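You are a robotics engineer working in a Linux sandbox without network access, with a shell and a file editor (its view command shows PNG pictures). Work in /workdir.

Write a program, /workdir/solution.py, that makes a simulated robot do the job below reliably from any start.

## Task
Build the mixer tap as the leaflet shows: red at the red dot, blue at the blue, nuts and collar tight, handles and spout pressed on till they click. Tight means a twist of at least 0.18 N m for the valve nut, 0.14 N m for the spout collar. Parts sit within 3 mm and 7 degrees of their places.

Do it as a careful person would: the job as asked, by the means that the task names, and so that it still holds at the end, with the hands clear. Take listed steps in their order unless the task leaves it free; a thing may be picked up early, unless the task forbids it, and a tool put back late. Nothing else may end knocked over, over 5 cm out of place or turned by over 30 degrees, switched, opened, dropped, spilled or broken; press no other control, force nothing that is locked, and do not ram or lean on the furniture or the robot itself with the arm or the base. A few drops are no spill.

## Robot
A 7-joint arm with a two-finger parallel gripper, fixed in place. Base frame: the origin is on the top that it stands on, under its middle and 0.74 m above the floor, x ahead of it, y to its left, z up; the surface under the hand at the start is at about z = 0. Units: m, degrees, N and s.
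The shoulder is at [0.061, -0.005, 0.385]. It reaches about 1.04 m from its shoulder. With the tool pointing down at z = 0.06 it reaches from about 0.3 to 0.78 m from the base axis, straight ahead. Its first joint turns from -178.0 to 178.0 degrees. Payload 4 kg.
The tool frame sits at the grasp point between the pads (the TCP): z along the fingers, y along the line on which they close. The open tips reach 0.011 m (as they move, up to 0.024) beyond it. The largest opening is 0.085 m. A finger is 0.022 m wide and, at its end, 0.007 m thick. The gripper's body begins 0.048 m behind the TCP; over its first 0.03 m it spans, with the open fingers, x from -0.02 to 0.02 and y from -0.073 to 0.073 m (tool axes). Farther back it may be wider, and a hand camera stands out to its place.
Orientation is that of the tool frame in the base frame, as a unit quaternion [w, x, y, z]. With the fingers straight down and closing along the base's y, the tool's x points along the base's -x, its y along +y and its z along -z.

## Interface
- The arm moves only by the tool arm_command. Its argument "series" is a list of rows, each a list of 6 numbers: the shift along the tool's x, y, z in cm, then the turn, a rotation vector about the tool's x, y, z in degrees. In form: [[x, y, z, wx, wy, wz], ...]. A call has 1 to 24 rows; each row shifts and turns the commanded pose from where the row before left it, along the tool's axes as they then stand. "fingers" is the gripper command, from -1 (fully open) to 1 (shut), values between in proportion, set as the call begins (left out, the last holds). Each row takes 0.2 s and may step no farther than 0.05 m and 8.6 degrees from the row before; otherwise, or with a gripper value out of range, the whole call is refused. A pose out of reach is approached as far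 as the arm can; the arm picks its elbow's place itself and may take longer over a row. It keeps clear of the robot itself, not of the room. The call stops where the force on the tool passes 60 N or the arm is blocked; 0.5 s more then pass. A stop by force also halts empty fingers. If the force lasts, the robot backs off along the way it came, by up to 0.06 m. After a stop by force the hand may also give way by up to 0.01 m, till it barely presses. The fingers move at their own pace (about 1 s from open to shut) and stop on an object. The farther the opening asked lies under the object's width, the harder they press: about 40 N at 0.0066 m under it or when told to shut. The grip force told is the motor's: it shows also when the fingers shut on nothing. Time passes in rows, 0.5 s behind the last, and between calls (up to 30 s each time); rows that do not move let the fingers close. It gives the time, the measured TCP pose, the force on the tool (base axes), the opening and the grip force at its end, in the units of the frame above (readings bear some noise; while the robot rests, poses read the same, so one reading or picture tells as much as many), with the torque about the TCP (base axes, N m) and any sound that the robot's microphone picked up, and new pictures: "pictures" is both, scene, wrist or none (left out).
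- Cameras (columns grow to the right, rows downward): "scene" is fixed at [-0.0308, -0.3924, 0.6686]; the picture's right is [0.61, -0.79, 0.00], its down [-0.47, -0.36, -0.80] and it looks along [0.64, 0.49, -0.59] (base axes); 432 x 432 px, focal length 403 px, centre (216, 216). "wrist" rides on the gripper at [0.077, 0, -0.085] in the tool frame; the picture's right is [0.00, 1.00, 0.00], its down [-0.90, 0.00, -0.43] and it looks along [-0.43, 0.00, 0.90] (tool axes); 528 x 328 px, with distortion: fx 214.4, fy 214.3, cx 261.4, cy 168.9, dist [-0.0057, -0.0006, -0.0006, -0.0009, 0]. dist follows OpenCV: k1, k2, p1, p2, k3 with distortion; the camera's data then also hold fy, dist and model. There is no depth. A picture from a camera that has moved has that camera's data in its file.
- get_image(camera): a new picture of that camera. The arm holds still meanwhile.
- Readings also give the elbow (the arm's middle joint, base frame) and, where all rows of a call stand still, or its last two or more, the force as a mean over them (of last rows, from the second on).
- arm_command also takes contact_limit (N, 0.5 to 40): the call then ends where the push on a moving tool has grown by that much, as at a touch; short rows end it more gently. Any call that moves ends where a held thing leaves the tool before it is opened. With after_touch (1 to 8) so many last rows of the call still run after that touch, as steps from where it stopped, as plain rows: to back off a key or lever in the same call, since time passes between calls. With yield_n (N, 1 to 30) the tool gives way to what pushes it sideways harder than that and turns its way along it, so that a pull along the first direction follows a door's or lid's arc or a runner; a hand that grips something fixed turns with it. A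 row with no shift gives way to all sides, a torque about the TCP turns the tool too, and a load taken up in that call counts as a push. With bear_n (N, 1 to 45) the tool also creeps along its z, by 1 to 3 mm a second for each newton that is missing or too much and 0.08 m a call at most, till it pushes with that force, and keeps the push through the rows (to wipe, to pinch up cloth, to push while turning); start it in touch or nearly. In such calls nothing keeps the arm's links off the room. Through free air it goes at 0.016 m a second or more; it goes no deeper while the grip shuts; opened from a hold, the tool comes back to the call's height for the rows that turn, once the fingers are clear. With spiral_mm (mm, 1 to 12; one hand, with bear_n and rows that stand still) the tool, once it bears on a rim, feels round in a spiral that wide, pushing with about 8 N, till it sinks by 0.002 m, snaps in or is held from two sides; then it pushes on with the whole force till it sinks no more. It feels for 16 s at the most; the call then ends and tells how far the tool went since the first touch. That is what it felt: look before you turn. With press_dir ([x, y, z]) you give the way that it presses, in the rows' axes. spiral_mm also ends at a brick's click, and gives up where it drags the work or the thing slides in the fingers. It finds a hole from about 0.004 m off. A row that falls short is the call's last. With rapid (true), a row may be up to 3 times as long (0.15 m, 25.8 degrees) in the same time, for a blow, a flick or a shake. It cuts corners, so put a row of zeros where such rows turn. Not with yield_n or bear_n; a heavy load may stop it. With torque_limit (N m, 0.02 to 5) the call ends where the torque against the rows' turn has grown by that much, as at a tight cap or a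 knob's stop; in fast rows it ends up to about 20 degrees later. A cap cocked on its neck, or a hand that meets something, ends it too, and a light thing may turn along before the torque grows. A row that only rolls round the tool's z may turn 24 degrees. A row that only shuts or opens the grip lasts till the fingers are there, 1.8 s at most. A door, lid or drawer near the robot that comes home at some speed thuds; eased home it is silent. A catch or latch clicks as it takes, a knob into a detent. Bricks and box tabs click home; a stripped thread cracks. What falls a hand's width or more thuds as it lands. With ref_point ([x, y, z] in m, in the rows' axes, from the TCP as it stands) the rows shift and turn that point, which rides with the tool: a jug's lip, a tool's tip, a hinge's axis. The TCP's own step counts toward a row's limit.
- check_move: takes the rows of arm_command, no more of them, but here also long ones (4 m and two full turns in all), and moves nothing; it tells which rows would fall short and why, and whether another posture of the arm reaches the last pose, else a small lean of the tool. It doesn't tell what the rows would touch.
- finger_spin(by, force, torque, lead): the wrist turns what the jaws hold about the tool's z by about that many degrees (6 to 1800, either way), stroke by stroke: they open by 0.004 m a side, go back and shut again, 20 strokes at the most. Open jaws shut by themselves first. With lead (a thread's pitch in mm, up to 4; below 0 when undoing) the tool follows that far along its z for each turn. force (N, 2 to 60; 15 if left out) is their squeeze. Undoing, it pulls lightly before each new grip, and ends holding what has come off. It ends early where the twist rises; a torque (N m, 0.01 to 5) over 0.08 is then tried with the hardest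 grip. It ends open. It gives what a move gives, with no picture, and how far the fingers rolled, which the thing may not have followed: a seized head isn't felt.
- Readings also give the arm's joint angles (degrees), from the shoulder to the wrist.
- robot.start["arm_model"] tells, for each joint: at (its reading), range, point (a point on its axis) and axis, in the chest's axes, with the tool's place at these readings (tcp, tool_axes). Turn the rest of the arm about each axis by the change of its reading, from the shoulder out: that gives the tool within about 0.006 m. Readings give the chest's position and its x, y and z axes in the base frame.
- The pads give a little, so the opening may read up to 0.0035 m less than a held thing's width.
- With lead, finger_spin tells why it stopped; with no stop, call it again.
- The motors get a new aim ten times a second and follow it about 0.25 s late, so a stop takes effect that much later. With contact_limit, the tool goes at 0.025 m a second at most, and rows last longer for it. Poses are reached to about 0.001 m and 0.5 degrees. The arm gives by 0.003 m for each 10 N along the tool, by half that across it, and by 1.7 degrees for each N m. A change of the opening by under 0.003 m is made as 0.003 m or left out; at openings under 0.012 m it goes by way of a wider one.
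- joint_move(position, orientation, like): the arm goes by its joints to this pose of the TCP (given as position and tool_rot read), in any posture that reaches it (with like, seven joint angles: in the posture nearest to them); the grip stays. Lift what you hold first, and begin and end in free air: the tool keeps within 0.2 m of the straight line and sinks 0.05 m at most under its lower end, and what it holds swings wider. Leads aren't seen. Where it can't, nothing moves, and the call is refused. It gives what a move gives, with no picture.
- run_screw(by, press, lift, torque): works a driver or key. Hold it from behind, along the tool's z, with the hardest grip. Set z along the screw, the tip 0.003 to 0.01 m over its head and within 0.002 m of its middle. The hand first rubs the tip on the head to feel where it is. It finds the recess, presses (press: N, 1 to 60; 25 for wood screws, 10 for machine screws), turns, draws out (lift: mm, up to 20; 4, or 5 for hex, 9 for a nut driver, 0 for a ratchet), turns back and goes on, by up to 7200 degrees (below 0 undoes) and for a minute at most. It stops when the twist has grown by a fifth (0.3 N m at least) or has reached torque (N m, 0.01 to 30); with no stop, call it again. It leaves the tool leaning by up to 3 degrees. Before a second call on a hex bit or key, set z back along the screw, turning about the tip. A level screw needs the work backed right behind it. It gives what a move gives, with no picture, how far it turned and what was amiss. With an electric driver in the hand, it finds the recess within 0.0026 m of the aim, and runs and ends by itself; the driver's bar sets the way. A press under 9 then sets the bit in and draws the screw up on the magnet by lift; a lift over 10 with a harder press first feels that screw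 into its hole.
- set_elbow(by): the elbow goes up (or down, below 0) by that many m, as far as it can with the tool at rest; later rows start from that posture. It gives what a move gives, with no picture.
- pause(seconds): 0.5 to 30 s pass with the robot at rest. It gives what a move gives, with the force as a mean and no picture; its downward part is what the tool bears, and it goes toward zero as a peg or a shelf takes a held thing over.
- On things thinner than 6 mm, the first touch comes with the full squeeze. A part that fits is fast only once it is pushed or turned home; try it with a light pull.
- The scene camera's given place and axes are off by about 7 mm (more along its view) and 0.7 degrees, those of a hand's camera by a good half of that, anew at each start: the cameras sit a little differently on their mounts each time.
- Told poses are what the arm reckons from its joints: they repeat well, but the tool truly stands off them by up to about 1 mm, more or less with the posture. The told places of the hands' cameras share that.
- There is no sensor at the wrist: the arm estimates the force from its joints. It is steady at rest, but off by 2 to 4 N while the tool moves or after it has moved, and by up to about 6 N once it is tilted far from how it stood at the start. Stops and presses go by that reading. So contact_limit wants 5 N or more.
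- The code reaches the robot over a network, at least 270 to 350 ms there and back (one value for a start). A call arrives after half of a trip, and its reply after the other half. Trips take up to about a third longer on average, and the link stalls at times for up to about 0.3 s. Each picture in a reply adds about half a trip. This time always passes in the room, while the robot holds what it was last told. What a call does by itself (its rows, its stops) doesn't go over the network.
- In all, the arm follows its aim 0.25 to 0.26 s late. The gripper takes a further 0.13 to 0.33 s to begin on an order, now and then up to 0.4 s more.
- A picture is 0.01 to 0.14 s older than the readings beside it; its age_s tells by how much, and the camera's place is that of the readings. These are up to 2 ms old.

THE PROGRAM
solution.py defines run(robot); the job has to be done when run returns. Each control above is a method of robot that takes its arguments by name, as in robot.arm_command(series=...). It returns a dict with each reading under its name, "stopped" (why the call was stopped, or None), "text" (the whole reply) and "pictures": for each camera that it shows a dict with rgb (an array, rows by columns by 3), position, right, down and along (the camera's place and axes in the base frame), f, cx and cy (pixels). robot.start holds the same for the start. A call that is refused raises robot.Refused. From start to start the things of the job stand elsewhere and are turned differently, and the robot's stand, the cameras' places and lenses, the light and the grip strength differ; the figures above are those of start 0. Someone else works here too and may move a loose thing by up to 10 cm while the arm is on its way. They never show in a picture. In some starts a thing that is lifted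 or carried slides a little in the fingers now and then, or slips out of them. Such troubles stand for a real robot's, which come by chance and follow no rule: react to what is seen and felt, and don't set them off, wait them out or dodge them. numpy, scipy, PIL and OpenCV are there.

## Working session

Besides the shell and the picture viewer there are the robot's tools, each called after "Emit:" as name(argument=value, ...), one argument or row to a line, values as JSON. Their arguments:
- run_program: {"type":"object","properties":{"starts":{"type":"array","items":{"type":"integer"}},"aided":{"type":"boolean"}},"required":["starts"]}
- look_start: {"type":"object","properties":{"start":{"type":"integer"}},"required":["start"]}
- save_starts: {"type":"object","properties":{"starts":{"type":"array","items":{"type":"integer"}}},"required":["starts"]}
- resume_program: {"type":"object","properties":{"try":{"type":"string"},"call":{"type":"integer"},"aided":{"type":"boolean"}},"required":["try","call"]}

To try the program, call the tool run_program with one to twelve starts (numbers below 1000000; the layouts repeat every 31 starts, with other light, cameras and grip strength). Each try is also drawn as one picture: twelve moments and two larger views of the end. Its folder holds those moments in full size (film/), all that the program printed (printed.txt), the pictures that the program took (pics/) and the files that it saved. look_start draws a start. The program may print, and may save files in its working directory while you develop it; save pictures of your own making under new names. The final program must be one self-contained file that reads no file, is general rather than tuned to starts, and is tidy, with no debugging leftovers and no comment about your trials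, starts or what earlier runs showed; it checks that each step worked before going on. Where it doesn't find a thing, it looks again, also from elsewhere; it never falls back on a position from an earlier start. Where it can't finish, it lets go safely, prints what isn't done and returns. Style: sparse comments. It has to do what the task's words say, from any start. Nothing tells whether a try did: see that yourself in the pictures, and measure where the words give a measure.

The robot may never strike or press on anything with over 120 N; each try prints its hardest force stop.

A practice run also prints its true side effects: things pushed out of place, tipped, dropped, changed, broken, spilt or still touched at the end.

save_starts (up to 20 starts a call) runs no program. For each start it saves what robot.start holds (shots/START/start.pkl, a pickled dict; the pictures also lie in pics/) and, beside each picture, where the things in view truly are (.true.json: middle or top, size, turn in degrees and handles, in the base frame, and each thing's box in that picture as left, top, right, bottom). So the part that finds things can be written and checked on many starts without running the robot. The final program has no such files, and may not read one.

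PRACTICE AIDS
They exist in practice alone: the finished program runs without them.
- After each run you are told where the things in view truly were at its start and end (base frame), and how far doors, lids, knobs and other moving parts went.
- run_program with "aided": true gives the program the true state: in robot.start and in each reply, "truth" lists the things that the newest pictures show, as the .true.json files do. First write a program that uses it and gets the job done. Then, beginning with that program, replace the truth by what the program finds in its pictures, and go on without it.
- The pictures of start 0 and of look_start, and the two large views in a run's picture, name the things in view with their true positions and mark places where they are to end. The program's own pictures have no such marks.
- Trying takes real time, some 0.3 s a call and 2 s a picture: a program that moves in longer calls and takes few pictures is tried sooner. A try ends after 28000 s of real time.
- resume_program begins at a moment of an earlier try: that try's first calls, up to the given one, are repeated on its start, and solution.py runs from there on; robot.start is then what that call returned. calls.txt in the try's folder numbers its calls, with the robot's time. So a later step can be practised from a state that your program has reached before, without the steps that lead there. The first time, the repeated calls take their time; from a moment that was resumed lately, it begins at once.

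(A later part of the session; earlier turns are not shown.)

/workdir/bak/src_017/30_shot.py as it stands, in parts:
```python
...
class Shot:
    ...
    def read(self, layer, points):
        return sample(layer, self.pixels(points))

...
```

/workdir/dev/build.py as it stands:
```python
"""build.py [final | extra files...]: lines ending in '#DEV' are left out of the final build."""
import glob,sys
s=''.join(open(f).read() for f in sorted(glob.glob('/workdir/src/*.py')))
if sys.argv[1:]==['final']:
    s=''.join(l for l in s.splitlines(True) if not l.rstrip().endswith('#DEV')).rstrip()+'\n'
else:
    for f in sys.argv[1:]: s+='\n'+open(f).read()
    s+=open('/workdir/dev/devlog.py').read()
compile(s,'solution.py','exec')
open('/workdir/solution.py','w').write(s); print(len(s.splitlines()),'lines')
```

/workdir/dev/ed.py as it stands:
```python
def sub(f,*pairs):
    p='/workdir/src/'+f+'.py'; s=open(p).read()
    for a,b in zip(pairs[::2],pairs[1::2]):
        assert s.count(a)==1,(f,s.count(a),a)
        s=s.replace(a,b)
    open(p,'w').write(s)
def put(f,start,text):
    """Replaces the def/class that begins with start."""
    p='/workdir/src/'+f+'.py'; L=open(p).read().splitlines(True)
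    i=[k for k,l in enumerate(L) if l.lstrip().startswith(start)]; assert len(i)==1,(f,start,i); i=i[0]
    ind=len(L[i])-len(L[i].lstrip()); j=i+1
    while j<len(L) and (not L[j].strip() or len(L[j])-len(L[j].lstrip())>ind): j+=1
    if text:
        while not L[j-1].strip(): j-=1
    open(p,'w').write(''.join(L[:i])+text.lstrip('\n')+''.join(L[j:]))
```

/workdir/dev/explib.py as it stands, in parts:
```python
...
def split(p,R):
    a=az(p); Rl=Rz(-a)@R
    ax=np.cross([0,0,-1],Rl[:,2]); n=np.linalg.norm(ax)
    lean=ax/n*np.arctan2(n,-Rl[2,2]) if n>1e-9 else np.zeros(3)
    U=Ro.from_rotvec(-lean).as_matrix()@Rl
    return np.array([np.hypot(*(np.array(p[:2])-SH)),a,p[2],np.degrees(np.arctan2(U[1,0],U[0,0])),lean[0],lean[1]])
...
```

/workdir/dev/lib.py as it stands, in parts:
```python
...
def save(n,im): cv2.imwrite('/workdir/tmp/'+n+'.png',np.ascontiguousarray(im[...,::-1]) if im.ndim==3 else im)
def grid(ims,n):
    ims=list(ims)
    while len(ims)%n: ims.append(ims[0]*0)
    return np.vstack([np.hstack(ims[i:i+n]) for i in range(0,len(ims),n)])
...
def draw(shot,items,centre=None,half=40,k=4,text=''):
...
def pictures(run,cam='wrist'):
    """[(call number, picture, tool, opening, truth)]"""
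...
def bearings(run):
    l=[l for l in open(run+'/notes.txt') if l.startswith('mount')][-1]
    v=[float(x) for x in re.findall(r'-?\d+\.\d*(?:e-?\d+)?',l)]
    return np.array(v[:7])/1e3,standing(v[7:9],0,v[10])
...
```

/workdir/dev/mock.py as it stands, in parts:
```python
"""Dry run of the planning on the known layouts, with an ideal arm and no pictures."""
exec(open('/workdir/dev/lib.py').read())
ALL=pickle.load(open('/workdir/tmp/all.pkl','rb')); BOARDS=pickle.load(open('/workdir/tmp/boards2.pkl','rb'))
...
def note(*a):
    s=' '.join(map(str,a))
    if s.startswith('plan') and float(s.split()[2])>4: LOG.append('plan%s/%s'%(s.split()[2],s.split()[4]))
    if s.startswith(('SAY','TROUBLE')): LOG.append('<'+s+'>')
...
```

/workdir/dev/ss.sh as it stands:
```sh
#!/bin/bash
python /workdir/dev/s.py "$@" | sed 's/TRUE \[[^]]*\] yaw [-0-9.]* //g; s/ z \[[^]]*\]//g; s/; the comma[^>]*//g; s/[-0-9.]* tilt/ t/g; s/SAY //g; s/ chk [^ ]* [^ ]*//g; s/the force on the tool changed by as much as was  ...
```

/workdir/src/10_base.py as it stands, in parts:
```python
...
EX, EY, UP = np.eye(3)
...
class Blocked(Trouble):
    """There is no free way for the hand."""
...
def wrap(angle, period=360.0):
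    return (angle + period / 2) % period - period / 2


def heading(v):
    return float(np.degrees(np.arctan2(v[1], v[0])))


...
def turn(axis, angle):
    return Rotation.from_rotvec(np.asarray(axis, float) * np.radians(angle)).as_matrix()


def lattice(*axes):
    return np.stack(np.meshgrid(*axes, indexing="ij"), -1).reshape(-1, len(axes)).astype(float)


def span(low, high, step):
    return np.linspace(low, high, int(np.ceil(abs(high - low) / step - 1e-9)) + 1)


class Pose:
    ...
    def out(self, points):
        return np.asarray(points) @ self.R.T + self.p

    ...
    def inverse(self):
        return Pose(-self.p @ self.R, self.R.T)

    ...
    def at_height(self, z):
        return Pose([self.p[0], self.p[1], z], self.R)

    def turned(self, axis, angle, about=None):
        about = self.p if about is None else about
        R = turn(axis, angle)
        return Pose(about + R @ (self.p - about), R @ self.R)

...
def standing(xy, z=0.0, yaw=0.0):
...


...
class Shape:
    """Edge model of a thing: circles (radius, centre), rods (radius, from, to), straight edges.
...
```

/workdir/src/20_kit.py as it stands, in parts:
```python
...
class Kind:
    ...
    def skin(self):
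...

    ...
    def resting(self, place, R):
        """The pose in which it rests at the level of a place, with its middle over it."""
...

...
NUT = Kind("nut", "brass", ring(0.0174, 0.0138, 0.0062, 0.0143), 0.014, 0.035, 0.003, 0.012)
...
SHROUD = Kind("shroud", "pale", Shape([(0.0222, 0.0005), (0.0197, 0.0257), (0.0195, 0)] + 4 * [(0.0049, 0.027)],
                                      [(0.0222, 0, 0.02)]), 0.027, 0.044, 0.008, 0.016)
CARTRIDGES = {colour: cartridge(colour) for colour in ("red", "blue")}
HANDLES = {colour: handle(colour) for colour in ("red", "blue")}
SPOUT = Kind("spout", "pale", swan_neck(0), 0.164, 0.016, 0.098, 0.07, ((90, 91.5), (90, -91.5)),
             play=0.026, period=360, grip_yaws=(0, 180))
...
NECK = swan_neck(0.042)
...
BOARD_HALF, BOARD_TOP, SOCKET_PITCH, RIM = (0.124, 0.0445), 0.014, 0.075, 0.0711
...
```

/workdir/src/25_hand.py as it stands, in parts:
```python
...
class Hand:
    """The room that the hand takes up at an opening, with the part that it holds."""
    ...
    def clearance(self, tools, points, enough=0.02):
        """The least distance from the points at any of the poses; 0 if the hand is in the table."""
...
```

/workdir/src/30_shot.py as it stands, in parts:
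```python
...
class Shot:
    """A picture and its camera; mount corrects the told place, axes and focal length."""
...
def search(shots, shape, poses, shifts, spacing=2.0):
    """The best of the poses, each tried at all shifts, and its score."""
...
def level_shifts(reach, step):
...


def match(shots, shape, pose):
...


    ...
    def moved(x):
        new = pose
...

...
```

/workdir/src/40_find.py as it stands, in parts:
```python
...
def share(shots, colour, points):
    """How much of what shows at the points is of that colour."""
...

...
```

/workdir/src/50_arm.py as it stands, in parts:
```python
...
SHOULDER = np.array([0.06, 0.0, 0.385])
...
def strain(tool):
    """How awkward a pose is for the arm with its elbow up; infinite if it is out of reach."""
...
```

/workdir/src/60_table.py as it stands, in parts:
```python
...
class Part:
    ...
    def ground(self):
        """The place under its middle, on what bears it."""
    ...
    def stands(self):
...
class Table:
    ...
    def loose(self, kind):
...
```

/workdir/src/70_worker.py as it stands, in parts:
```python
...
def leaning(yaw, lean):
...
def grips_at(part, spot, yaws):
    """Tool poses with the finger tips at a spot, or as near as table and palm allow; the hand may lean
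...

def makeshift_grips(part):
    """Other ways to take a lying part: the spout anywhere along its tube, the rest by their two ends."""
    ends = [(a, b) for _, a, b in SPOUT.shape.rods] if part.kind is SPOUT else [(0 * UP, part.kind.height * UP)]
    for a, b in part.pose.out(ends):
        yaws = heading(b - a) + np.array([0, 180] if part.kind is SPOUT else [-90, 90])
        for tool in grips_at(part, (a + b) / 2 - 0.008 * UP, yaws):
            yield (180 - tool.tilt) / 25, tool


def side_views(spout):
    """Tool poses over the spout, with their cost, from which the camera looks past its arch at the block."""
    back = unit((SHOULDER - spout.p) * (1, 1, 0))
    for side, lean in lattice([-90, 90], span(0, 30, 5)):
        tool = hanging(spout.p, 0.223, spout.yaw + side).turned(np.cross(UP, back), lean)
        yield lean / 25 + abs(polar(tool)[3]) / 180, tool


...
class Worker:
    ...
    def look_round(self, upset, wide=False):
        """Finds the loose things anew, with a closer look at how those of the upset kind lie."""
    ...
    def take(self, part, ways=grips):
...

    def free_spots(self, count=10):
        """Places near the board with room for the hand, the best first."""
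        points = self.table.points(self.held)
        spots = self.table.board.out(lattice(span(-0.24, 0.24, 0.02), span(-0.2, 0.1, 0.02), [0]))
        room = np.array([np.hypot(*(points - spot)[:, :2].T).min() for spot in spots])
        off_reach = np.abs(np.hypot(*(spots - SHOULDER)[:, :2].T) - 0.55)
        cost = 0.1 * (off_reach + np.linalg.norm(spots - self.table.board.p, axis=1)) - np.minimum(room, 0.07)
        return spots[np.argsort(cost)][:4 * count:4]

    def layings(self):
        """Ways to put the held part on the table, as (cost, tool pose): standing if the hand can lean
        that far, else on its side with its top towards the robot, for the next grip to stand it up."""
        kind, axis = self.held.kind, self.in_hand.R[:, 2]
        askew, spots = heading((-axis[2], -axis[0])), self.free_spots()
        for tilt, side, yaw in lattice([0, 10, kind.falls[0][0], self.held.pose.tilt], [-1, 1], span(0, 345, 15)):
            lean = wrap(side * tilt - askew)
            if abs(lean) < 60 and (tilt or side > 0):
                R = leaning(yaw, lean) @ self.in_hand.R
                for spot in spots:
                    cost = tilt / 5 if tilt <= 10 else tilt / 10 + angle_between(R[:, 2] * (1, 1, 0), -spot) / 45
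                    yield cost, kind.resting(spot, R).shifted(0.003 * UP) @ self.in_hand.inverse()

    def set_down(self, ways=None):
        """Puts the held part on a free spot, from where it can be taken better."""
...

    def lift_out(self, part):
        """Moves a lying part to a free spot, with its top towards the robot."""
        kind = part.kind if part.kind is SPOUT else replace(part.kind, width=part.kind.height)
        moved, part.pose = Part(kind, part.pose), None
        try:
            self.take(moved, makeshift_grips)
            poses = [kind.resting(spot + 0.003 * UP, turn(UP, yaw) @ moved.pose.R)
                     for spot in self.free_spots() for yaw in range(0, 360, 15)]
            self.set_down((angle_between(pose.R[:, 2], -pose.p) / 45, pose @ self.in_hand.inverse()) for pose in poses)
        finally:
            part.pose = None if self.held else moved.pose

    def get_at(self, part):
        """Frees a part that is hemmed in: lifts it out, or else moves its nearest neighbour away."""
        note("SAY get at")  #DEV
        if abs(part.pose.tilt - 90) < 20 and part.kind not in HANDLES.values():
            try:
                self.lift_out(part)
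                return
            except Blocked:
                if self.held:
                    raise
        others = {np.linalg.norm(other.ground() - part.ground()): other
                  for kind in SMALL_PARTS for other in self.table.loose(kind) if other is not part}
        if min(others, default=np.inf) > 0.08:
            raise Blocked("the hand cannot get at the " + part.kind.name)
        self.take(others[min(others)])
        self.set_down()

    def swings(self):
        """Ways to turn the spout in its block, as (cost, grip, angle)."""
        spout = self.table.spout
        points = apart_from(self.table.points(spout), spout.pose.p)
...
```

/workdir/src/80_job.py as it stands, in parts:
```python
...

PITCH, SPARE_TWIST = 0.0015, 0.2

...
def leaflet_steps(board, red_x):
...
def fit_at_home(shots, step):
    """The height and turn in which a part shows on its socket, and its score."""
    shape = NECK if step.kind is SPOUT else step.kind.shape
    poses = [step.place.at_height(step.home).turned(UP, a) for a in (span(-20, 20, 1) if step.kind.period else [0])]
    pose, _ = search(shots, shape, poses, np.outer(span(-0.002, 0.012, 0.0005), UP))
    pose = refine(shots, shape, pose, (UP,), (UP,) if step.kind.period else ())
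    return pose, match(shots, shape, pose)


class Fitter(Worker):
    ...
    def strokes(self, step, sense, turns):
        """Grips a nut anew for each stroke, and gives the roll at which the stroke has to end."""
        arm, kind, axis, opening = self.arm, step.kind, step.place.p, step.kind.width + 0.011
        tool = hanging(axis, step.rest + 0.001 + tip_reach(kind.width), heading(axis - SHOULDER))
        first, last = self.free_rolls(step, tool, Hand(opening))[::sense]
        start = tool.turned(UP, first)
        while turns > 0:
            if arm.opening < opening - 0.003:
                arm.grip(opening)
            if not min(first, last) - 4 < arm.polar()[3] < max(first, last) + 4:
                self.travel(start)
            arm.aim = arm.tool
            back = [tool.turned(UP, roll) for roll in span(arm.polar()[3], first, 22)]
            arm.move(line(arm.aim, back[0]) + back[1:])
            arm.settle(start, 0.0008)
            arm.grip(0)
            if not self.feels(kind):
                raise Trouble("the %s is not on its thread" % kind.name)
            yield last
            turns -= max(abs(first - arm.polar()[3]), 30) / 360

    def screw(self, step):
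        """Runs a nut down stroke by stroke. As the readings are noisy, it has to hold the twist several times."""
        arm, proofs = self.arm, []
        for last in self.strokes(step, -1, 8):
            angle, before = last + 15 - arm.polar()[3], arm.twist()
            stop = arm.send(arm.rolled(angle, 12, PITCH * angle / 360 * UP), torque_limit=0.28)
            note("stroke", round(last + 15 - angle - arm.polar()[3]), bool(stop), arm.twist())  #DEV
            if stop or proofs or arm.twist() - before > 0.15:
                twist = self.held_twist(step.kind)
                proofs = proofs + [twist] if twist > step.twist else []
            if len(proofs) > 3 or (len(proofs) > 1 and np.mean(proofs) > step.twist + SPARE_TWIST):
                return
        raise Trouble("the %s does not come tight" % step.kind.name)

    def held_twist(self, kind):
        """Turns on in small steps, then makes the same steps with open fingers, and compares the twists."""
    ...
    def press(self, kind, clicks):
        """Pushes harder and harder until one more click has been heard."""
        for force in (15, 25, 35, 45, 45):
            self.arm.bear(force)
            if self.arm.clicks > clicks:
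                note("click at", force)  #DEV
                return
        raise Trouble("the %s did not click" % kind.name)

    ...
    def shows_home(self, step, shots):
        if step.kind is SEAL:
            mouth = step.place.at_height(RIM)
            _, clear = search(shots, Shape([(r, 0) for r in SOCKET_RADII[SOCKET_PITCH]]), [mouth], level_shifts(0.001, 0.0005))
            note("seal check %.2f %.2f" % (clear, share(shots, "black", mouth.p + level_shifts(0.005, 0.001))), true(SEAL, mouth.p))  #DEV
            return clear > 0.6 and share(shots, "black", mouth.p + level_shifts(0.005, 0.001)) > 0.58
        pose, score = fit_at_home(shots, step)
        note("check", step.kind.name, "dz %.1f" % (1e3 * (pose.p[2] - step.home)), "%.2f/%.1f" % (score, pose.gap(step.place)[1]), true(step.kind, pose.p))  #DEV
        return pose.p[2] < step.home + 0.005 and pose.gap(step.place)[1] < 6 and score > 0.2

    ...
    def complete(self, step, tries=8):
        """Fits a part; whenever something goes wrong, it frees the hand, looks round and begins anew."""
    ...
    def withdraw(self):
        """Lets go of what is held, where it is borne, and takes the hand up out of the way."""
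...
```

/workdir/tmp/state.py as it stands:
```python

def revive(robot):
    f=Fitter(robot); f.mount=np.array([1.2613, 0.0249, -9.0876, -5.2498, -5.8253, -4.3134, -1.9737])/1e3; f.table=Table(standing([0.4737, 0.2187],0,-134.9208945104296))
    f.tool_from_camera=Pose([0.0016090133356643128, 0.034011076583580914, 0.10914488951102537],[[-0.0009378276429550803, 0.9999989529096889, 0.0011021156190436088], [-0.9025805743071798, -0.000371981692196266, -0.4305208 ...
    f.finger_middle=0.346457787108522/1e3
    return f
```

```bash
cd /workdir && cat runs/03[67]_*/notes.txt runs/025_*/notes.txt | grep "^check " | python -c "
import sys,re,collections,numpy as np
d=collections.defaultdict(list)
for l in sys.stdin:
    m=re.match(r'check (.*) dz (\S+) (\S+)/(\S+)',l); d[m[1].split()[-1]].append([float(m[2]),float(m[3]),float(m[4])])
for k,v in d.items():
    v=np.array(v); print(k,len(v),'dz',np.sort(v[:,0])[[0,1,-3,-2,-1]],'score',np.sort(v[:,1])[:3],'ang',v[:,2].max())
"
cat > tmp/e.py <<'EOF'
import sys; sys.path.insert(0,'/workdir/dev')
from ed import *
sub('80_job','PITCH, SPARE_TWIST = 0.0015, 0.2','PITCH, THREAD_TURNS, SPARE_TWIST = 0.0015, 2.8, 0.2',
'''"""Grips a nut anew for each stroke, and gives the roll at which the stroke has to end."""''',
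'''"""Grips a nut anew for each stroke; gives the roll at which the stroke has to end, and the turns so far."""''',
'''        start = tool.turned(UP, first)
        while turns > 0:''','''        start, turned = tool.turned(UP, first), 0
        while turned < turns:''',
'''            yield last
            turns -= max(''','''            yield last, turned
            turned += max(''',
'for last in self.strokes(step, -1, 8)','for last, turned in self.strokes(step, -1, 8)',
'''            if stop or proofs or arm.twist() - before > 0.15:
                twist = self.held_twist(step.kind)
                proofs = proofs + [twist] if twist > step.twist else []
            if len(proofs) > 3 or (len(proofs) > 1 and np.mean(proofs) > step.twist + SPARE_TWIST):
                return
''','''            if turned + abs(angle) / 360 > THREAD_TURNS and (stop or proofs or arm.twist() - before > 0.15):
                proofs.append(self.held_twist(step.kind))
                spare = np.mean(proofs) - step.twist
                if spare < 0:
                    proofs = []
                elif turned > THREAD_TURNS and len(proofs) >= (2 if spare > SPARE_TWIST else 4):
                    return
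''')
put('70_worker','def free_spots','''
    def free_spots(self, count=12):
        """Places near the board with room for the hand, well apart, the best first."""
        points, chosen = self.table.points(self.held), []
        spots = self.table.board.out(lattice(span(-0.24, 0.24, 0.02), span(-0.2, 0.1, 0.02), [0]))
        room = np.array([np.hypot(*(points - spot)[:, :2].T).min() for spot in spots])
        off_reach = np.abs(np.hypot(*(spots - SHOULDER)[:, :2].T) - 0.55)
        cost = 0.1 * (off_reach + np.linalg.norm(spots - self.table.board.p, axis=1)) - np.minimum(room, 0.07)
        for i in np.argsort(cost):
            if room[i] >= min(room.max(), 0.05) and all(np.linalg.norm(spots[i] - other) > 0.045 for other in chosen):
                chosen.append(spots[i])
        return chosen[:count]
''')
put('70_worker','def layings','''
    def layings(self):
        """Ways to put the held part on the table, as (cost, tool pose): standing if the hand can lean
        that far, else on its side, for the next grip to stand it up."""
        kind, axis, points = self.held.kind, self.in_hand.R[:, 2], self.table.points(self.held)
        askew, spots = heading((-axis[2], -axis[0])), self.free_spots()
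        for tilt, side, yaw in lattice([0, 10, kind.falls[0][0], self.held.pose.tilt], [-1, 1], span(0, 345, 15)):
            lean = wrap(side * tilt - askew)
            if abs(lean) < 60 and (tilt or side > 0):
                for rank, spot in enumerate(spots):
                    pose = kind.resting(spot + 0.003 * UP, leaning(yaw, lean) @ self.in_hand.R)
                    cost = tilt / 5 if tilt <= 10 else tilt / 10 + righting_cost(kind, pose, points)
                    yield cost + 0.02 * rank, pose @ self.in_hand.inverse()
''')
sub('70_worker','''def side_views(spout)''','''def righting_cost(kind, pose, points):
    """How hard it would be to take a lying part from the side of its top, so as to stand it up."""
    tools = [Pose(pose.out(kind.waist * UP) + 0.02 * UP, leaning(heading(pose.R[:, 2]) + yaw, lean))
             for yaw, lean in ((0, -45), (180, 45))]
    tool = min(tools, key=strain)
    return min(strain(tool), 8) + 500 * (0.012 - Hand(kind.opening).clearance([tool], points, 0.012))


def side_views(spout)''')
put('70_worker','def makeshift_grips','''
def makeshift_grips(part):
    """Other ways to take a lying part: the spout anywhere along its tube, the rest by their two ends."""
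    ends = [(a, b) for _, a, b in SPOUT.shape.rods] if part.kind is SPOUT else [(0 * UP, part.kind.height * UP)]
    for a, b in part.pose.out(ends):
        yaws = heading(b - a) + np.array([0, 180] if part.kind is SPOUT else [-90, 90])
        for tool in grips_at(part, (a + b) / 2 - 0.008 * UP, yaws):
            yield (180 - tool.tilt) / 25, tool
''')
put('70_worker','def lift_out','''
    def lift_out(self, part, kind, ways):
        """Moves a part to a free spot as it lies, gripping it as if it were of that kind."""
        moved, part.pose = Part(kind, part.pose), None
        try:
            self.take(moved, ways)
            points = self.table.points()
            poses = [kind.resting(spot + 0.003 * UP, turn(UP, yaw) @ moved.pose.R)
                     for spot in self.free_spots() for yaw in range(0, 360, 15)]
            self.set_down((0 if moved.stands() else righting_cost(part.kind, pose, points), pose @ self.in_hand.inverse())
                          for pose in poses)
        finally:
            part.pose = None if self.held else moved.pose
''')
put('70_worker','def get_at','''
    def get_at(self, part):
        """Frees a part that the usual grips cannot take: lifts it out, or else moves its nearest neighbour away."""
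        note("SAY get at")  #DEV
        kind = part.kind
        try:
            if kind in HANDLES.values() and abs(part.pose.tilt - 90) > 80:
                return self.lift_out(part, replace(kind, width=HANDLE_SPAN, grip_yaws=(0, 90, 180, 270)), grips)
            if kind not in HANDLES.values() and abs(part.pose.tilt - 90) < 20:
                return self.lift_out(part, kind if kind is SPOUT else replace(kind, width=kind.height), makeshift_grips)
        except Blocked:
            if self.held:
                raise
        others = {np.linalg.norm(other.ground() - part.ground()): other
                  for small in SMALL_PARTS for other in self.table.loose(small) if other is not part}
        if min(others, default=np.inf) > 0.08:
            raise Blocked("the hand cannot get at the " + kind.name)
        self.take(others[min(others)])
        return self.set_down()
''')
sub('20_kit','''HANDLES = {colour''','''HANDLE_SPAN = 0.054
HANDLES = {colour''')
EOF
python tmp/e.py; cat dev/mock.py | head -60; cat dev/state.py; grep -n "#66[4-8] " runs/037_start63/notes.txt | cut -c1-60; sed -n 664,670p runs/037_start63/calls.txt | cut -c1-100
```

```text
cartridge 36 dz [-2.6 -1.6  1.8  2.   3. ] score [0.46 0.5  0.51] ang 0.0
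nut 36 dz [-2.4 -2.2  0.3  0.7  0.9] score [0.57 0.58 0.62] ang 0.0
bush 18 dz [-0.2 -0.2  1.5  1.7  2.3] score [0.62 0.62 0.65] ang 0.0
collar 18 dz [-2.  -1.6  0.3  0.9  2.1] score [0.42 0.48 0.53] ang 0.0
shroud 36 dz [-3.  -2.6  1.2  1.5  1.7] score [0.21 0.22 0.23] ang 0.0
handle 35 dz [-1.3 -1.3  2.   2.1  2.4] score [0.51 0.53 0.57] ang 3.5
spout 16 dz [-1.5 -1.3  0.1  0.2  0.8] score [0.34 0.37 0.43] ang 1.9
"""Dry run of the planning on the known layouts, with an ideal arm and no pictures."""
exec(open('/workdir/dev/lib.py').read())
ALL=pickle.load(open('/workdir/tmp/all.pkl','rb')); BOARDS=pickle.load(open('/workdir/tmp/boards2.pkl','rb'))
LOG=[]
def note(*a):
    s=' '.join(map(str,a))
    if s.startswith('plan') and float(s.split()[2])>4: LOG.append('plan%s/%s'%(s.split()[2],s.split()[4]))
    if s.startswith(('SAY','TROUBLE')): LOG.append('<'+s+'>')
def true(*a): return ''
def table_of(n):
    p,yaw=BOARDS[n]; t=Table(standing(p,0,round(yaw/45)*45)); used=set()
    for th in ALL[n]:
        c=th['centre']
        if th['name']=='leaflet': t.leaflet=standing(c,0,th['yaw'])@standing((0,-0.0975))
        elif th['name']=='swan spout': t.spout.pose=standing(c,BLOCK_PLATE,th['yaw']-90)@standing((-0.047,0)); t.block=standing(t.spout.pose.p,0,th['yaw'])
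        elif th['name']!='spout block':
            for part in t.parts:
                if not part.pose and part.kind is not SPOUT and all(w in th['name'] for w in part.kind.name.split()): part.pose=standing(c,0,th['yaw']); break
    if not t.leaflet: t.leaflet=t.board@standing((0,0.22))
    return t
class MockArm(Arm):
    def __init__(s,f):
        s.f=f; s.tool=s.aim=hanging((0.52,-0.15),0.37,0); s.opening=0.085; s.joints=np.zeros(7); s.clicks=0; s.reading={'grasp_force':0}; s.worst=0.02; s.rows_=0; s.top=0
    def send(s,poses,opening=None,**o):
        f=s.f
        if opening is not None: s.opening=max(opening,f.width) if f.near() else opening
        tgt=f.held or f.target
        pts=f.table.points(tgt)
        for p in through([s.aim]+poses,0.012,6):
            q=pts
            for ax in [f.table.board.out(x*EX) for x in SOCKET_RADII]+[f.table.block.p]:
                if np.hypot(*(p.p-ax)[:2])<0.012 or (f.held and np.hypot(*((p@f.in_hand).p-ax)[:2])<0.005): q=apart_from(q,ax)
            g=f.hand().clearance([p],q,0.02); 
            if g<s.worst: s.worst=g; s.where=(np.round(f.table.board.into(p.p),3),round(polar(p)[3]),bool(f.held))
            s.joints[6]+=wrap(polar(p)[3]-s.joints[6]); s.top=max(s.top,abs(s.joints[6]))
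            if strain(p)==np.inf and 'FAR' not in LOG: LOG.append('FAR')
        for a,b in zip([s.aim]+poses,poses):
            d,ang=a.gap(b); assert d<0.05 and (ang<8.6 or ang<24 and angle_between(a.R[:,2],b.R[:,2])<1e-3),(d,ang)
        s.rows_+=len(poses); s.tool=s.aim=poses[-1]
    def reaches(s,poses): return all(strain(p)<np.inf for p in poses)
    def twist(s): return 0
    def raise_elbow(s): pass
    def bear(s,*a,**k): s.clicks+=1
    def feel(s,shift,limit=5):
        s.send(line(s.aim,s.aim.shifted(shift+(0.006 if s.f.target.kind not in (SEAL,BUSH) or shift[2]==-0.018 else 0)*UP),0.01)); return True
class Mock(Fitter):
    def __init__(s,table):
        s.table=table; s.held=s.in_hand=s.target=None; s.finger_middle=0; s.arm=MockArm(s); s.width=0
    def near(s): return s.target is not None and s.target.pose is not None and s.arm.tool.p[2]-0.024<s.target.points()[:,2].max()
    def look(s): pass
    def sight(s,part,door):
        s.target=None
        if part.kind is SPOUT and part.stands(): s.travel(min(side_views(part.pose), key=lambda view: view[0] + strain(view[1]))[1],part.kind.opening)
        else: s.travel(door,part.kind.opening)
        s.target=part; s.width=part.kind.width; LOG.append('T')
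    def holds_true(s): return True
    def true_up(s,*a): pass
    def shows_home(s,*a): return True
    def screw(s,step):
        for last in s.strokes(step,-1,0.01):
"""state.py RUN: writes tmp/state.py with revive(robot) -> Fitter that knows the mount and board of that run."""
exec(open('/workdir/dev/lib.py').read())
import re
run='/workdir/runs/'+sys.argv[1]
l=[l for l in open(run+'/notes.txt') if l.startswith('mount')][-1]
v=[float(x) for x in re.findall(r'-?\d+\.\d*(?:e-?\d+)?',l)]
P=pictures(run)[1:13]
t=mean_pose([camera_pose(p).inverse()@tool for n,p,tool,w,tr in P])
open('/workdir/tmp/state.py','w').write(f'''
def revive(robot):
    f=Fitter(robot); f.mount=np.array({v[:7]})/1e3; f.table=Table(standing({v[7:9]},0,{v[10]}))
    f.tool_from_camera=Pose({t.p.tolist()},{t.R.tolist()})
    f.finger_middle={v[11]}/1e3
    return f
''')
print(v,t.p)
884:  #664 arm_c series=4 1196.3 [0.7364,0.2207,0.0912] [-0.
886:  #665 get_i camera=wrist  
887:  #666 get_i camera=scene  
888:  #667 arm_c series=4 1199.1 [0.7365,0.2207,0.0912] [-0.
889:  #668 arm_c series=1 1200.4 [0.7364,0.2205,0.1113] [0.7
664 1196.3 s arm_command
665 1196.7 s get_image
666 1197.2 s get_image
667 1199.1 s arm_command
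668 1200.4 s arm_command
669 1204.9 s arm_command
670 1205.2 s get_image
```

```bash
cd /workdir && sed -i 's/for last in s.strokes(step,-1,0.01)/for last,_ in s.strokes(step,-1,0.01)/' dev/mock.py && python dev/state.py 037_start63 && cat > tmp/exp.py <<'EOF'
FIRST,LAST=12,13
def run(robot):
    f=revive(robot); steps=leaflet_steps(f.table.board,-SOCKET_PITCH); f.arm.facing=heading(f.table.board.p-SHOULDER)
    for s in steps[:FIRST-1]:
        p=[p for p in f.table.parts if p.kind is s.kind and not p.fitted][0]; p.fitted,p.pose=True,s.place.at_height(s.home)
    note('STEP x 0'); f.look_round(steps[FIRST-1].kind)
    try:
        for s in steps[FIRST-1:LAST]: note('STEP',s.kind.name,0); f.complete(s,4)
    except Trouble as e: print(e)
    f.withdraw()
EOF
sed -i 's/^FIRST,LAST=.*/FIRST,LAST=12,12/' tmp/exp.py; python dev/build.py tmp/state.py tmp/exp.py
cat > tmp/sh.py <<'EOF'
exec(open('/workdir/dev/lib.py').read())
ims=[];R=[]
for r in sorted(glob.glob('/workdir/runs/03[67]_*')+glob.glob('/workdir/runs/025_*')):
    mount,board=bearings(r)
    L=open(r+'/notes.txt').read().splitlines()
    ns={int(L[i-1].split()[0][1:]):l.split()[1] for i,l in enumerate(L) if l.startswith(('check shroud','check nut'))}
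    for n,p,t,w,tr in pictures(r):
        if n in ns:
            step=min(leaflet_steps(board,0.075)[8:10],key=lambda s:np.linalg.norm(s.place.p-t.p))
            s=Shot(p,mount,t,w); pose,sc=fit_at_home([s],step)
            R.append((ns[n],sc,s.picture,mount,t,w,step.place.p,step.place.yaw))
            if ns[n]=='shroud': ims.append((sc,draw(s,[(SHROUD.shape,pose)],pose.p+0.012*UP,45,2.4,'%.2f'%sc)))
pickle.dump(R,open('/workdir/tmp/shr.pkl','wb'))
for k in ('shroud','nut'): print(k,np.round(sorted(r[1] for r in R if r[0]==k),2))
ims.sort(key=lambda a:a[0]); save('a',grid([i for _,i in ims[:9]+ims[-3:]],6))
EOF
python tmp/sh.py
```

```text
[4.0004, 4.388, 0.0996, 0.5941, -1.2534, -1.391, -3.4803, 0.5599, 0.2795, 0.0, -0.012338155991105805, -0.007368309047172425] [0.0016 0.0339 0.1093]
1824 lines
shroud [0.2  0.21 0.22 0.22 0.23 0.24 0.25 0.25 0.26 0.26 0.26 0.27 0.27 0.27 0.28 0.28 0.28 0.28 0.28 0.28 0.3  0.31 0.31 0.32 0.32 0.33 0.33 0.33 0.34 0.34 0.35 0.37 0.37 0.39 0.4  0.43]
nut [0.07 0.08 0.13 0.14 0.14 0.15 0.16 0.16 0.17 0.17 0.17 0.17 0.18 0.18 0.18 0.19 0.19 0.19 0.19 0.2  0.2  0.2  0.2  0.21 0.21 0.21 0.21 0.21 0.21 0.22 0.23 0.23 0.23 0.25 0.26 0.3 ]
```

Emit:
resume_program(
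  try="037_start63",
  call=668,
  aided=true,
)

```text
start 63: the program ran to its end; ended at 1393 s after 90 calls; force stops 0; side effects: none; picture: runs/038_start63/film.png
truly, at the start (base frame, m): seat seal middle [0.43, 0.404, 0.007], turned 36.0 degrees; red cartridge middle [0.593, 0.179, 0.027], turned 117.0 degrees; valve shroud middle [0.522, 0.154, 0.014], turned 102.0 degrees; seat seal middle [0.419, 0.202, 0.007], turned 91.0 degrees; blue cartridge middle [0.557, 0.092, 0.027], turned 44.0 degrees; valve shroud middle [0.698, 0.141, 0.014], turned 9.0 degrees; spout bush middle [0.633, 0.117, 0.014], turned 180.0 degrees; valve nut middle [0.37, 0.278, 0.007], turned -77.0 degrees; red tap handle middle [0.365, 0.354, 0.014], turned -119.0 degrees; valve nut middle [0.795, 0.18, 0.007], turned 135.0 degrees; blue tap handle middle [0.792, 0.263, 0.014], turned -153.0 degrees; spout collar middle [0.521, 0.419, 0.007], turned 160.0 degrees; swan spout middle [0.654, 0.394, 0.089], turned -103.0 degrees; leaflet middle [0.623, 0.589, 0.133], turned -1.0 degrees
truly, at the end (base frame, m): valve shroud middle [0.485, 0.28, 0.074], turned 112.0 degrees; valve shroud middle [0.635, 0.28, 0.074], turned 28.0 degrees; spout bush middle [0.56, 0.28, 0.061], turned -164.0 degrees; red tap handle middle [0.484, 0.279, 0.104], turned -90.0 degrees; blue tap handle middle [0.634, 0.279, 0.104], turned 0.0 degrees; spout collar middle [0.56, 0.28, 0.071], turned 144.0 degrees; swan spout middle [0.654, 0.394, 0.089], turned -103.0 degrees; spout block middle [0.7, 0.383, 0.024], turned -13.0 degrees; leaflet middle [0.623, 0.589, 0.133], turned -1.0 degrees
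```

View /workdir/tmp/a.png

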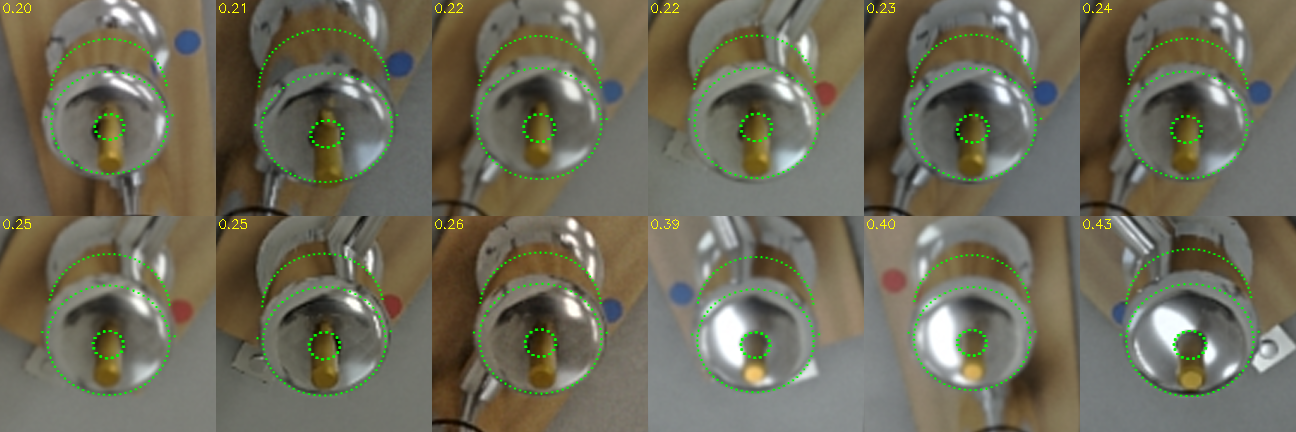

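```bash
cd /workdir && bash dev/ss.sh 038_start63 | cut -c1-200; cat > tmp/sh2.py <<'EOF'
exec(open('/workdir/dev/lib.py').read())
R=pickle.load(open('/workdir/tmp/shr.pkl','rb')); o={'shroud':[],'nut':[]}
CAP=Shape([(0.0222,0.0225)],[])
for k,sc,p,m,t,w,pl,yaw in R:
    s=Shot(p,m,t,w); place=standing(pl,0.064,yaw)
    b=share([s],'brass',place.out(NUT.skin[NUT.skin[:,2]>0.013]))
    b2=share([s],'brass',standing(pl,0.087).p+level_shifts(0.012,0.002))
    pose,e=search([s],CAP,[standing(pl,0.06)],np.outer(span(-0.002,0.012,0.0005),UP))
    o[k].append((b,b2,e,1e3*(pose.p[2]-0.06)))
for k,v in o.items():
    v=np.sort(v,axis=0); print(k); print(v[[0,1,2,18,-3,-2,-1]].T)
EOF
python tmp/sh2.py
```

```text
== 038_start63
x:
blue han: <get at> plan3.8 T <close 0 59] yaw  t 0> T L-0.0 click45 <cpu 37>
shroud
[[ 0.0204  0.0238  0.0435  0.1207  0.1456  0.1458  0.1479]
 [ 0.0305  0.0581  0.0674  0.1965  0.2194  0.2436  0.2479]
 [ 0.4367  0.5032  0.5154  0.5916  0.6781  0.7132  0.7565]
 [-2.     -2.     -2.     -1.      0.5     0.5     1.5   ]]
nut
[[ 0.5464  0.5517  0.5632  0.7524  0.8823  0.8826  0.8882]
 [ 0.6503  0.6816  0.7281  0.8607  0.9451  0.9458  0.9495]
 [ 0.0932  0.1021  0.107   0.1532  0.22    0.2407  0.2751]
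 [-2.     -2.     -2.     -2.     10.     10.5    10.5   ]]
```

```bash
cd /workdir && grep -h -B6 "click at 45" runs/038_start63/notes.txt runs/036_start84/notes.txt | sed 's/press_d=\[[^]]*\]//' | cut -c1-250; cat runs/0[23]*/notes.txt | grep "^click at" | sort | uniq -c
```

```text
  #81 arm_c series=1 fingers=1.0 1374.2 [0.6348,0.2791,0.1513] [-1.2,-1.5,0.4] 0.0 31.3 tz 0.1 j[31,59,12,59,-12,64,26] 
  #82 arm_c series=6 contact=5 1376.2 [0.636,0.2793,0.1434] [-0.8,-1.3,2.6] 0.0 31.5 tz 0.19 j[31,60,12,59,-12,63,26] stopped in row 6: the force on the tool changed by as much as was asked; the commanded pose now lies on the row's line, as far along
  #83 arm_c series=8 bear_n=15  1378.7 [0.6369,0.2795,0.143] [-2.6,-3.5,14.8] 0.0 28.9 tz 0.17 j[31,60,12,59,-12,63,26] 
  #84 arm_c series=8 bear_n=25  1381.1 [0.6384,0.2804,0.1425] [-6.0,-4.7,25.1] 0.0 29.3 tz 0.04 j[31,60,12,58,-12,63,26] 
  #85 arm_c series=8 bear_n=35  1383.5 [0.6395,0.2803,0.1422] [-7.5,-5.5,34.3] 0.0 29.2 tz -0.03 j[31,60,12,58,-12,62,26] 
  #86 arm_c series=8 bear_n=45  1386.0 [0.6347,0.2775,0.1422] [-20.1,-12.0,45.9] 0.0 29.3 tz -0.02 j[31,60,12,59,-12,63,26] heard: snap
click at 45
--
  #563 arm_c series=1 fingers=1.0 977.8 [0.6351,0.2292,0.1519] [0.5,-1.4,-1.4] 0.0 36.9 tz -0.09 j[23,56,3,65,-3,59,25] 
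  #564 arm_c series=6 contact=5 979.9 [0.6347,0.23,0.1432] [1.6,-1.5,0.2] 0.0 36.9 tz -0.06 j[23,56,3,65,-3,58,25] stopped in row 6: the force on the tool changed by as much as was asked; the commanded pose now lies on the row's line, as far along as
  #565 arm_c series=8 bear_n=15  982.3 [0.6363,0.2305,0.1424] [-2.1,-2.9,14.4] 0.0 36.4 tz -0.04 j[23,57,3,65,-3,58,25] 
  #566 arm_c series=8 bear_n=25  984.8 [0.6379,0.2306,0.142] [-3.7,-3.2,24.6] 0.0 35.6 tz -0.05 j[23,57,3,64,-3,58,26] 
  #567 arm_c series=8 bear_n=35  987.2 [0.6383,0.2309,0.1415] [-7.0,-4.8,34.8] 0.0 35.8 tz -0.03 j[23,57,3,64,-3,58,25] 
  #568 arm_c series=8 bear_n=45  989.6 [0.6331,0.229,0.1419] [-20.4,-10.2,45.6] 0.0 36.0 tz -0.11 j[23,57,3,65,-3,59,26] heard: snap
click at 45
      9 click at 15
     35 click at 25
     12 click at 35
      2 click at 45
```

```bash
cd /workdir && cat > tmp/e.py <<'EOF'
import sys; sys.path.insert(0,'/workdir/dev')
from ed import *
sub('80_job','(15, 25, 35, 45, 45)','(20, 32, 45, 45)',
'''    shape = NECK if step.kind is SPOUT else step.kind.shape
''','''    shape = {SPOUT: NECK, SHROUD: SHROUD_RIM}.get(step.kind, step.kind.shape)
''','< 6 and score > 0.2','< 6 and score > 0.26')
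sub('20_kit','''CARTRIDGES = {''','''SHROUD_RIM = Shape([(0.0222, 0.0215)])
CARTRIDGES = {''')
EOF
python tmp/e.py; (python dev/mock.py $(seq 0 15) > tmp/m1.txt 2>&1 &  python dev/mock.py $(seq 16 30) > tmp/m2.txt 2>&1; wait); cat tmp/m1.txt tmp/m2.txt | cut -c1-230 | head -70
```

```text
0 +1 j7 132 27s 
1 +1 j7 100 25s 
2 +4 j7 100 35s  | collar: <SAY swing -20.0 0.017 0.000 0.000 lean 0> T T
3 +3 j7 100 35s 
4 +3 j7 100 31s  | collar: <SAY swing -60.0 0.071 0.000 0.000 lean 0> T T
5 +1 j7 122 25s 
6 +3 j7 100 30s  | collar: <SAY swing -40.0 0.022 0.000 0.000 lean 0> T T
7 +3 j7 125 34s  | red ca: <SAY swing -70.0 0.022 0.000 0.000 lean 0> T T | blue c: T gap3.2 [0.046 0.057 0.064] 67 True
8 +4 j7 101 32s  | nut: <SAY swing -20.0 0.017 0.000 0.000 lean 0> T T T
9 +5 j7 100 39s  | collar: <SAY swing -60.0 0.071 0.000 0.000 lean 0> T T
10 +3 j7 153 33s 
11 +3 j7 100 33s  | collar: <SAY swing -60.0 0.072 0.000 0.000 lean 0> T T
12 +5 j7 100 34s  | nut: <SAY swing -30.0 0.016 0.000 0.000 lean 0> T T
13 +3 j7 100 31s  | bush: plan5.2/6.5 T T gap2.1 [-0.071 -0.065  0.049] 69 True | collar: <SAY swing -60.0 0.072 0.000 0.000 lean 0> T T
14 +4 j7 128 35s  | collar: <SAY swing -10.0 0.014 0.000 0.000 lean 0> T T
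15 +3 j7 123 28s  | collar: <SAY swing -60.0 0.071 0.000 0.000 lean 0> T T
16 +2 j7 142 32s 
17 +4 j7 100 38s  | bush: plan5.6/11.4 T T | collar: <SAY swing -60.0 0.072 0.000 0.000 lean 0> T T
18 +3 j7 138 32s  | red ca: <SAY swing -110.0 0.029 0.000 0.000 lean 0> T T
19 +3 j7 99 30s 
20 +2 j7 100 30s 
Traceback (most recent call last):
  File "/workdir/src/80_job.py", line 101, in bring
    self.take(part)
    ~~~~~~~~~^^^^^^
  File "/workdir/src/70_worker.py", line 270, in take
    way_out = self.grasp(part, ways(part))
  File "/workdir/src/70_worker.py", line 247, in grasp
    corners = self.plan(options, kind.opening, self.table.points(part), part)
  File "/workdir/src/70_worker.py", line 211, in plan
    raise Blocked("no free way for the hand")
Blocked: no free way for the hand

During handling of the above exception, another exception occurred:

Traceback (most recent call last):
  File "/workdir/dev/mock.py", line 72, in <module>
    try: f.fit(step)
         ~~~~~^^^^^^
  File "/workdir/src/80_job.py", line 289, in fit
    self.bring(step)
    ~~~~~~~~~~^^^^^^
  File "/workdir/src/80_job.py", line 104, in bring
    self.look_round(kind)
    ~~~~~~~~~~~~~~~^^^^^^
  File "/workdir/src/70_worker.py", line 157, in look_round
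    self.table.update(shots, upset)
    ~~~~~~~~~~~~~~~~~^^^^^^^^^^^^^^
  File "/workdir/src/60_table.py", line 83, in update
    leaflet, score = find_leaflet(shots, self.board)
                     ~~~~~~~~~~~~^^^^^^^^^^^^^^^^^^^
  File "/workdir/src/40_find.py", line 81, in find_leaflet
    views = best_views(shots, behind.p, 6)
  File "/workdir/src/40_find.py", line 70, in best_views
    return sorted((s for s in shots if s.sees(point)), key=lambda s: np.linalg.norm(s.eye.p - point))[:count]
           ~~~~~~^^^^^^^^^^^^^^^^^^^^^^^^^^^^^^^^^^^^^^^^^^^^^^^^^^^^^^^^^^^^^^^^^^^^^^^^^^^^^^^^^^^^
  File "/workdir/src/40_find.py", line 70, in <genexpr>
    return sorted((s for s in shots if s.sees(point)), key=lambda s: np.linalg.norm(s.eye.p - point))[:count]
                                       ^^^^^^
AttributeError: 'NoneType' object has no attribute 'sees'
```

```bash
cd /workdir && sed -i 's/^    def look(s): pass/    def look(s): pass\n    def look_round(s,*a): pass/' dev/mock.py; (python dev/mock.py $(seq 21 25) > tmp/m1.txt 2>&1 &  python dev/mock.py $(seq 26 30) > tmp/m2.txt 2>&1; wait); cat tmp/m1.txt tmp/m2.txt | cut -c1-230 | head -30; python dev/build.py; cp -r src bak/src_039
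```

```text
21 +3 j7 131 27s  | collar: <SAY swing -40.0 0.017 0.000 0.000 lean 0> T T | blue h: <SAY get at> plan4.1/4.8 T T
22 +5 j7 100 34s  | seal: plan7.5/3.5 T T gap2.9 [-0.031  0.069  0.03 ] 60 False | collar: <SAY swing -50.0 0.071 0.003 0.000 lean 30> T T | spout: plan4.1/14.0 T
23 +3 j7 100 31s  | collar: <SAY swing -40.0 0.016 0.000 0.000 lean 0> T T
24 +3 j7 100 35s 
25 +1 j7 100 28s 
26 +3 j7 100 23s 
27 +4 j7 100 28s  | nut: <SAY swing -20.0 0.013 0.000 0.000 lean 0> T T T
28 +4 j7 100 32s 
29 +3 j7 100 32s 
30 +5 j7 117 41s  | collar: <SAY swing -60.0 0.071 0.000 0.000 lean 0> T plan5.9/4.4 T T gap3.1 [-0.105  0.191  0.051] 116 True
1807 lines
```

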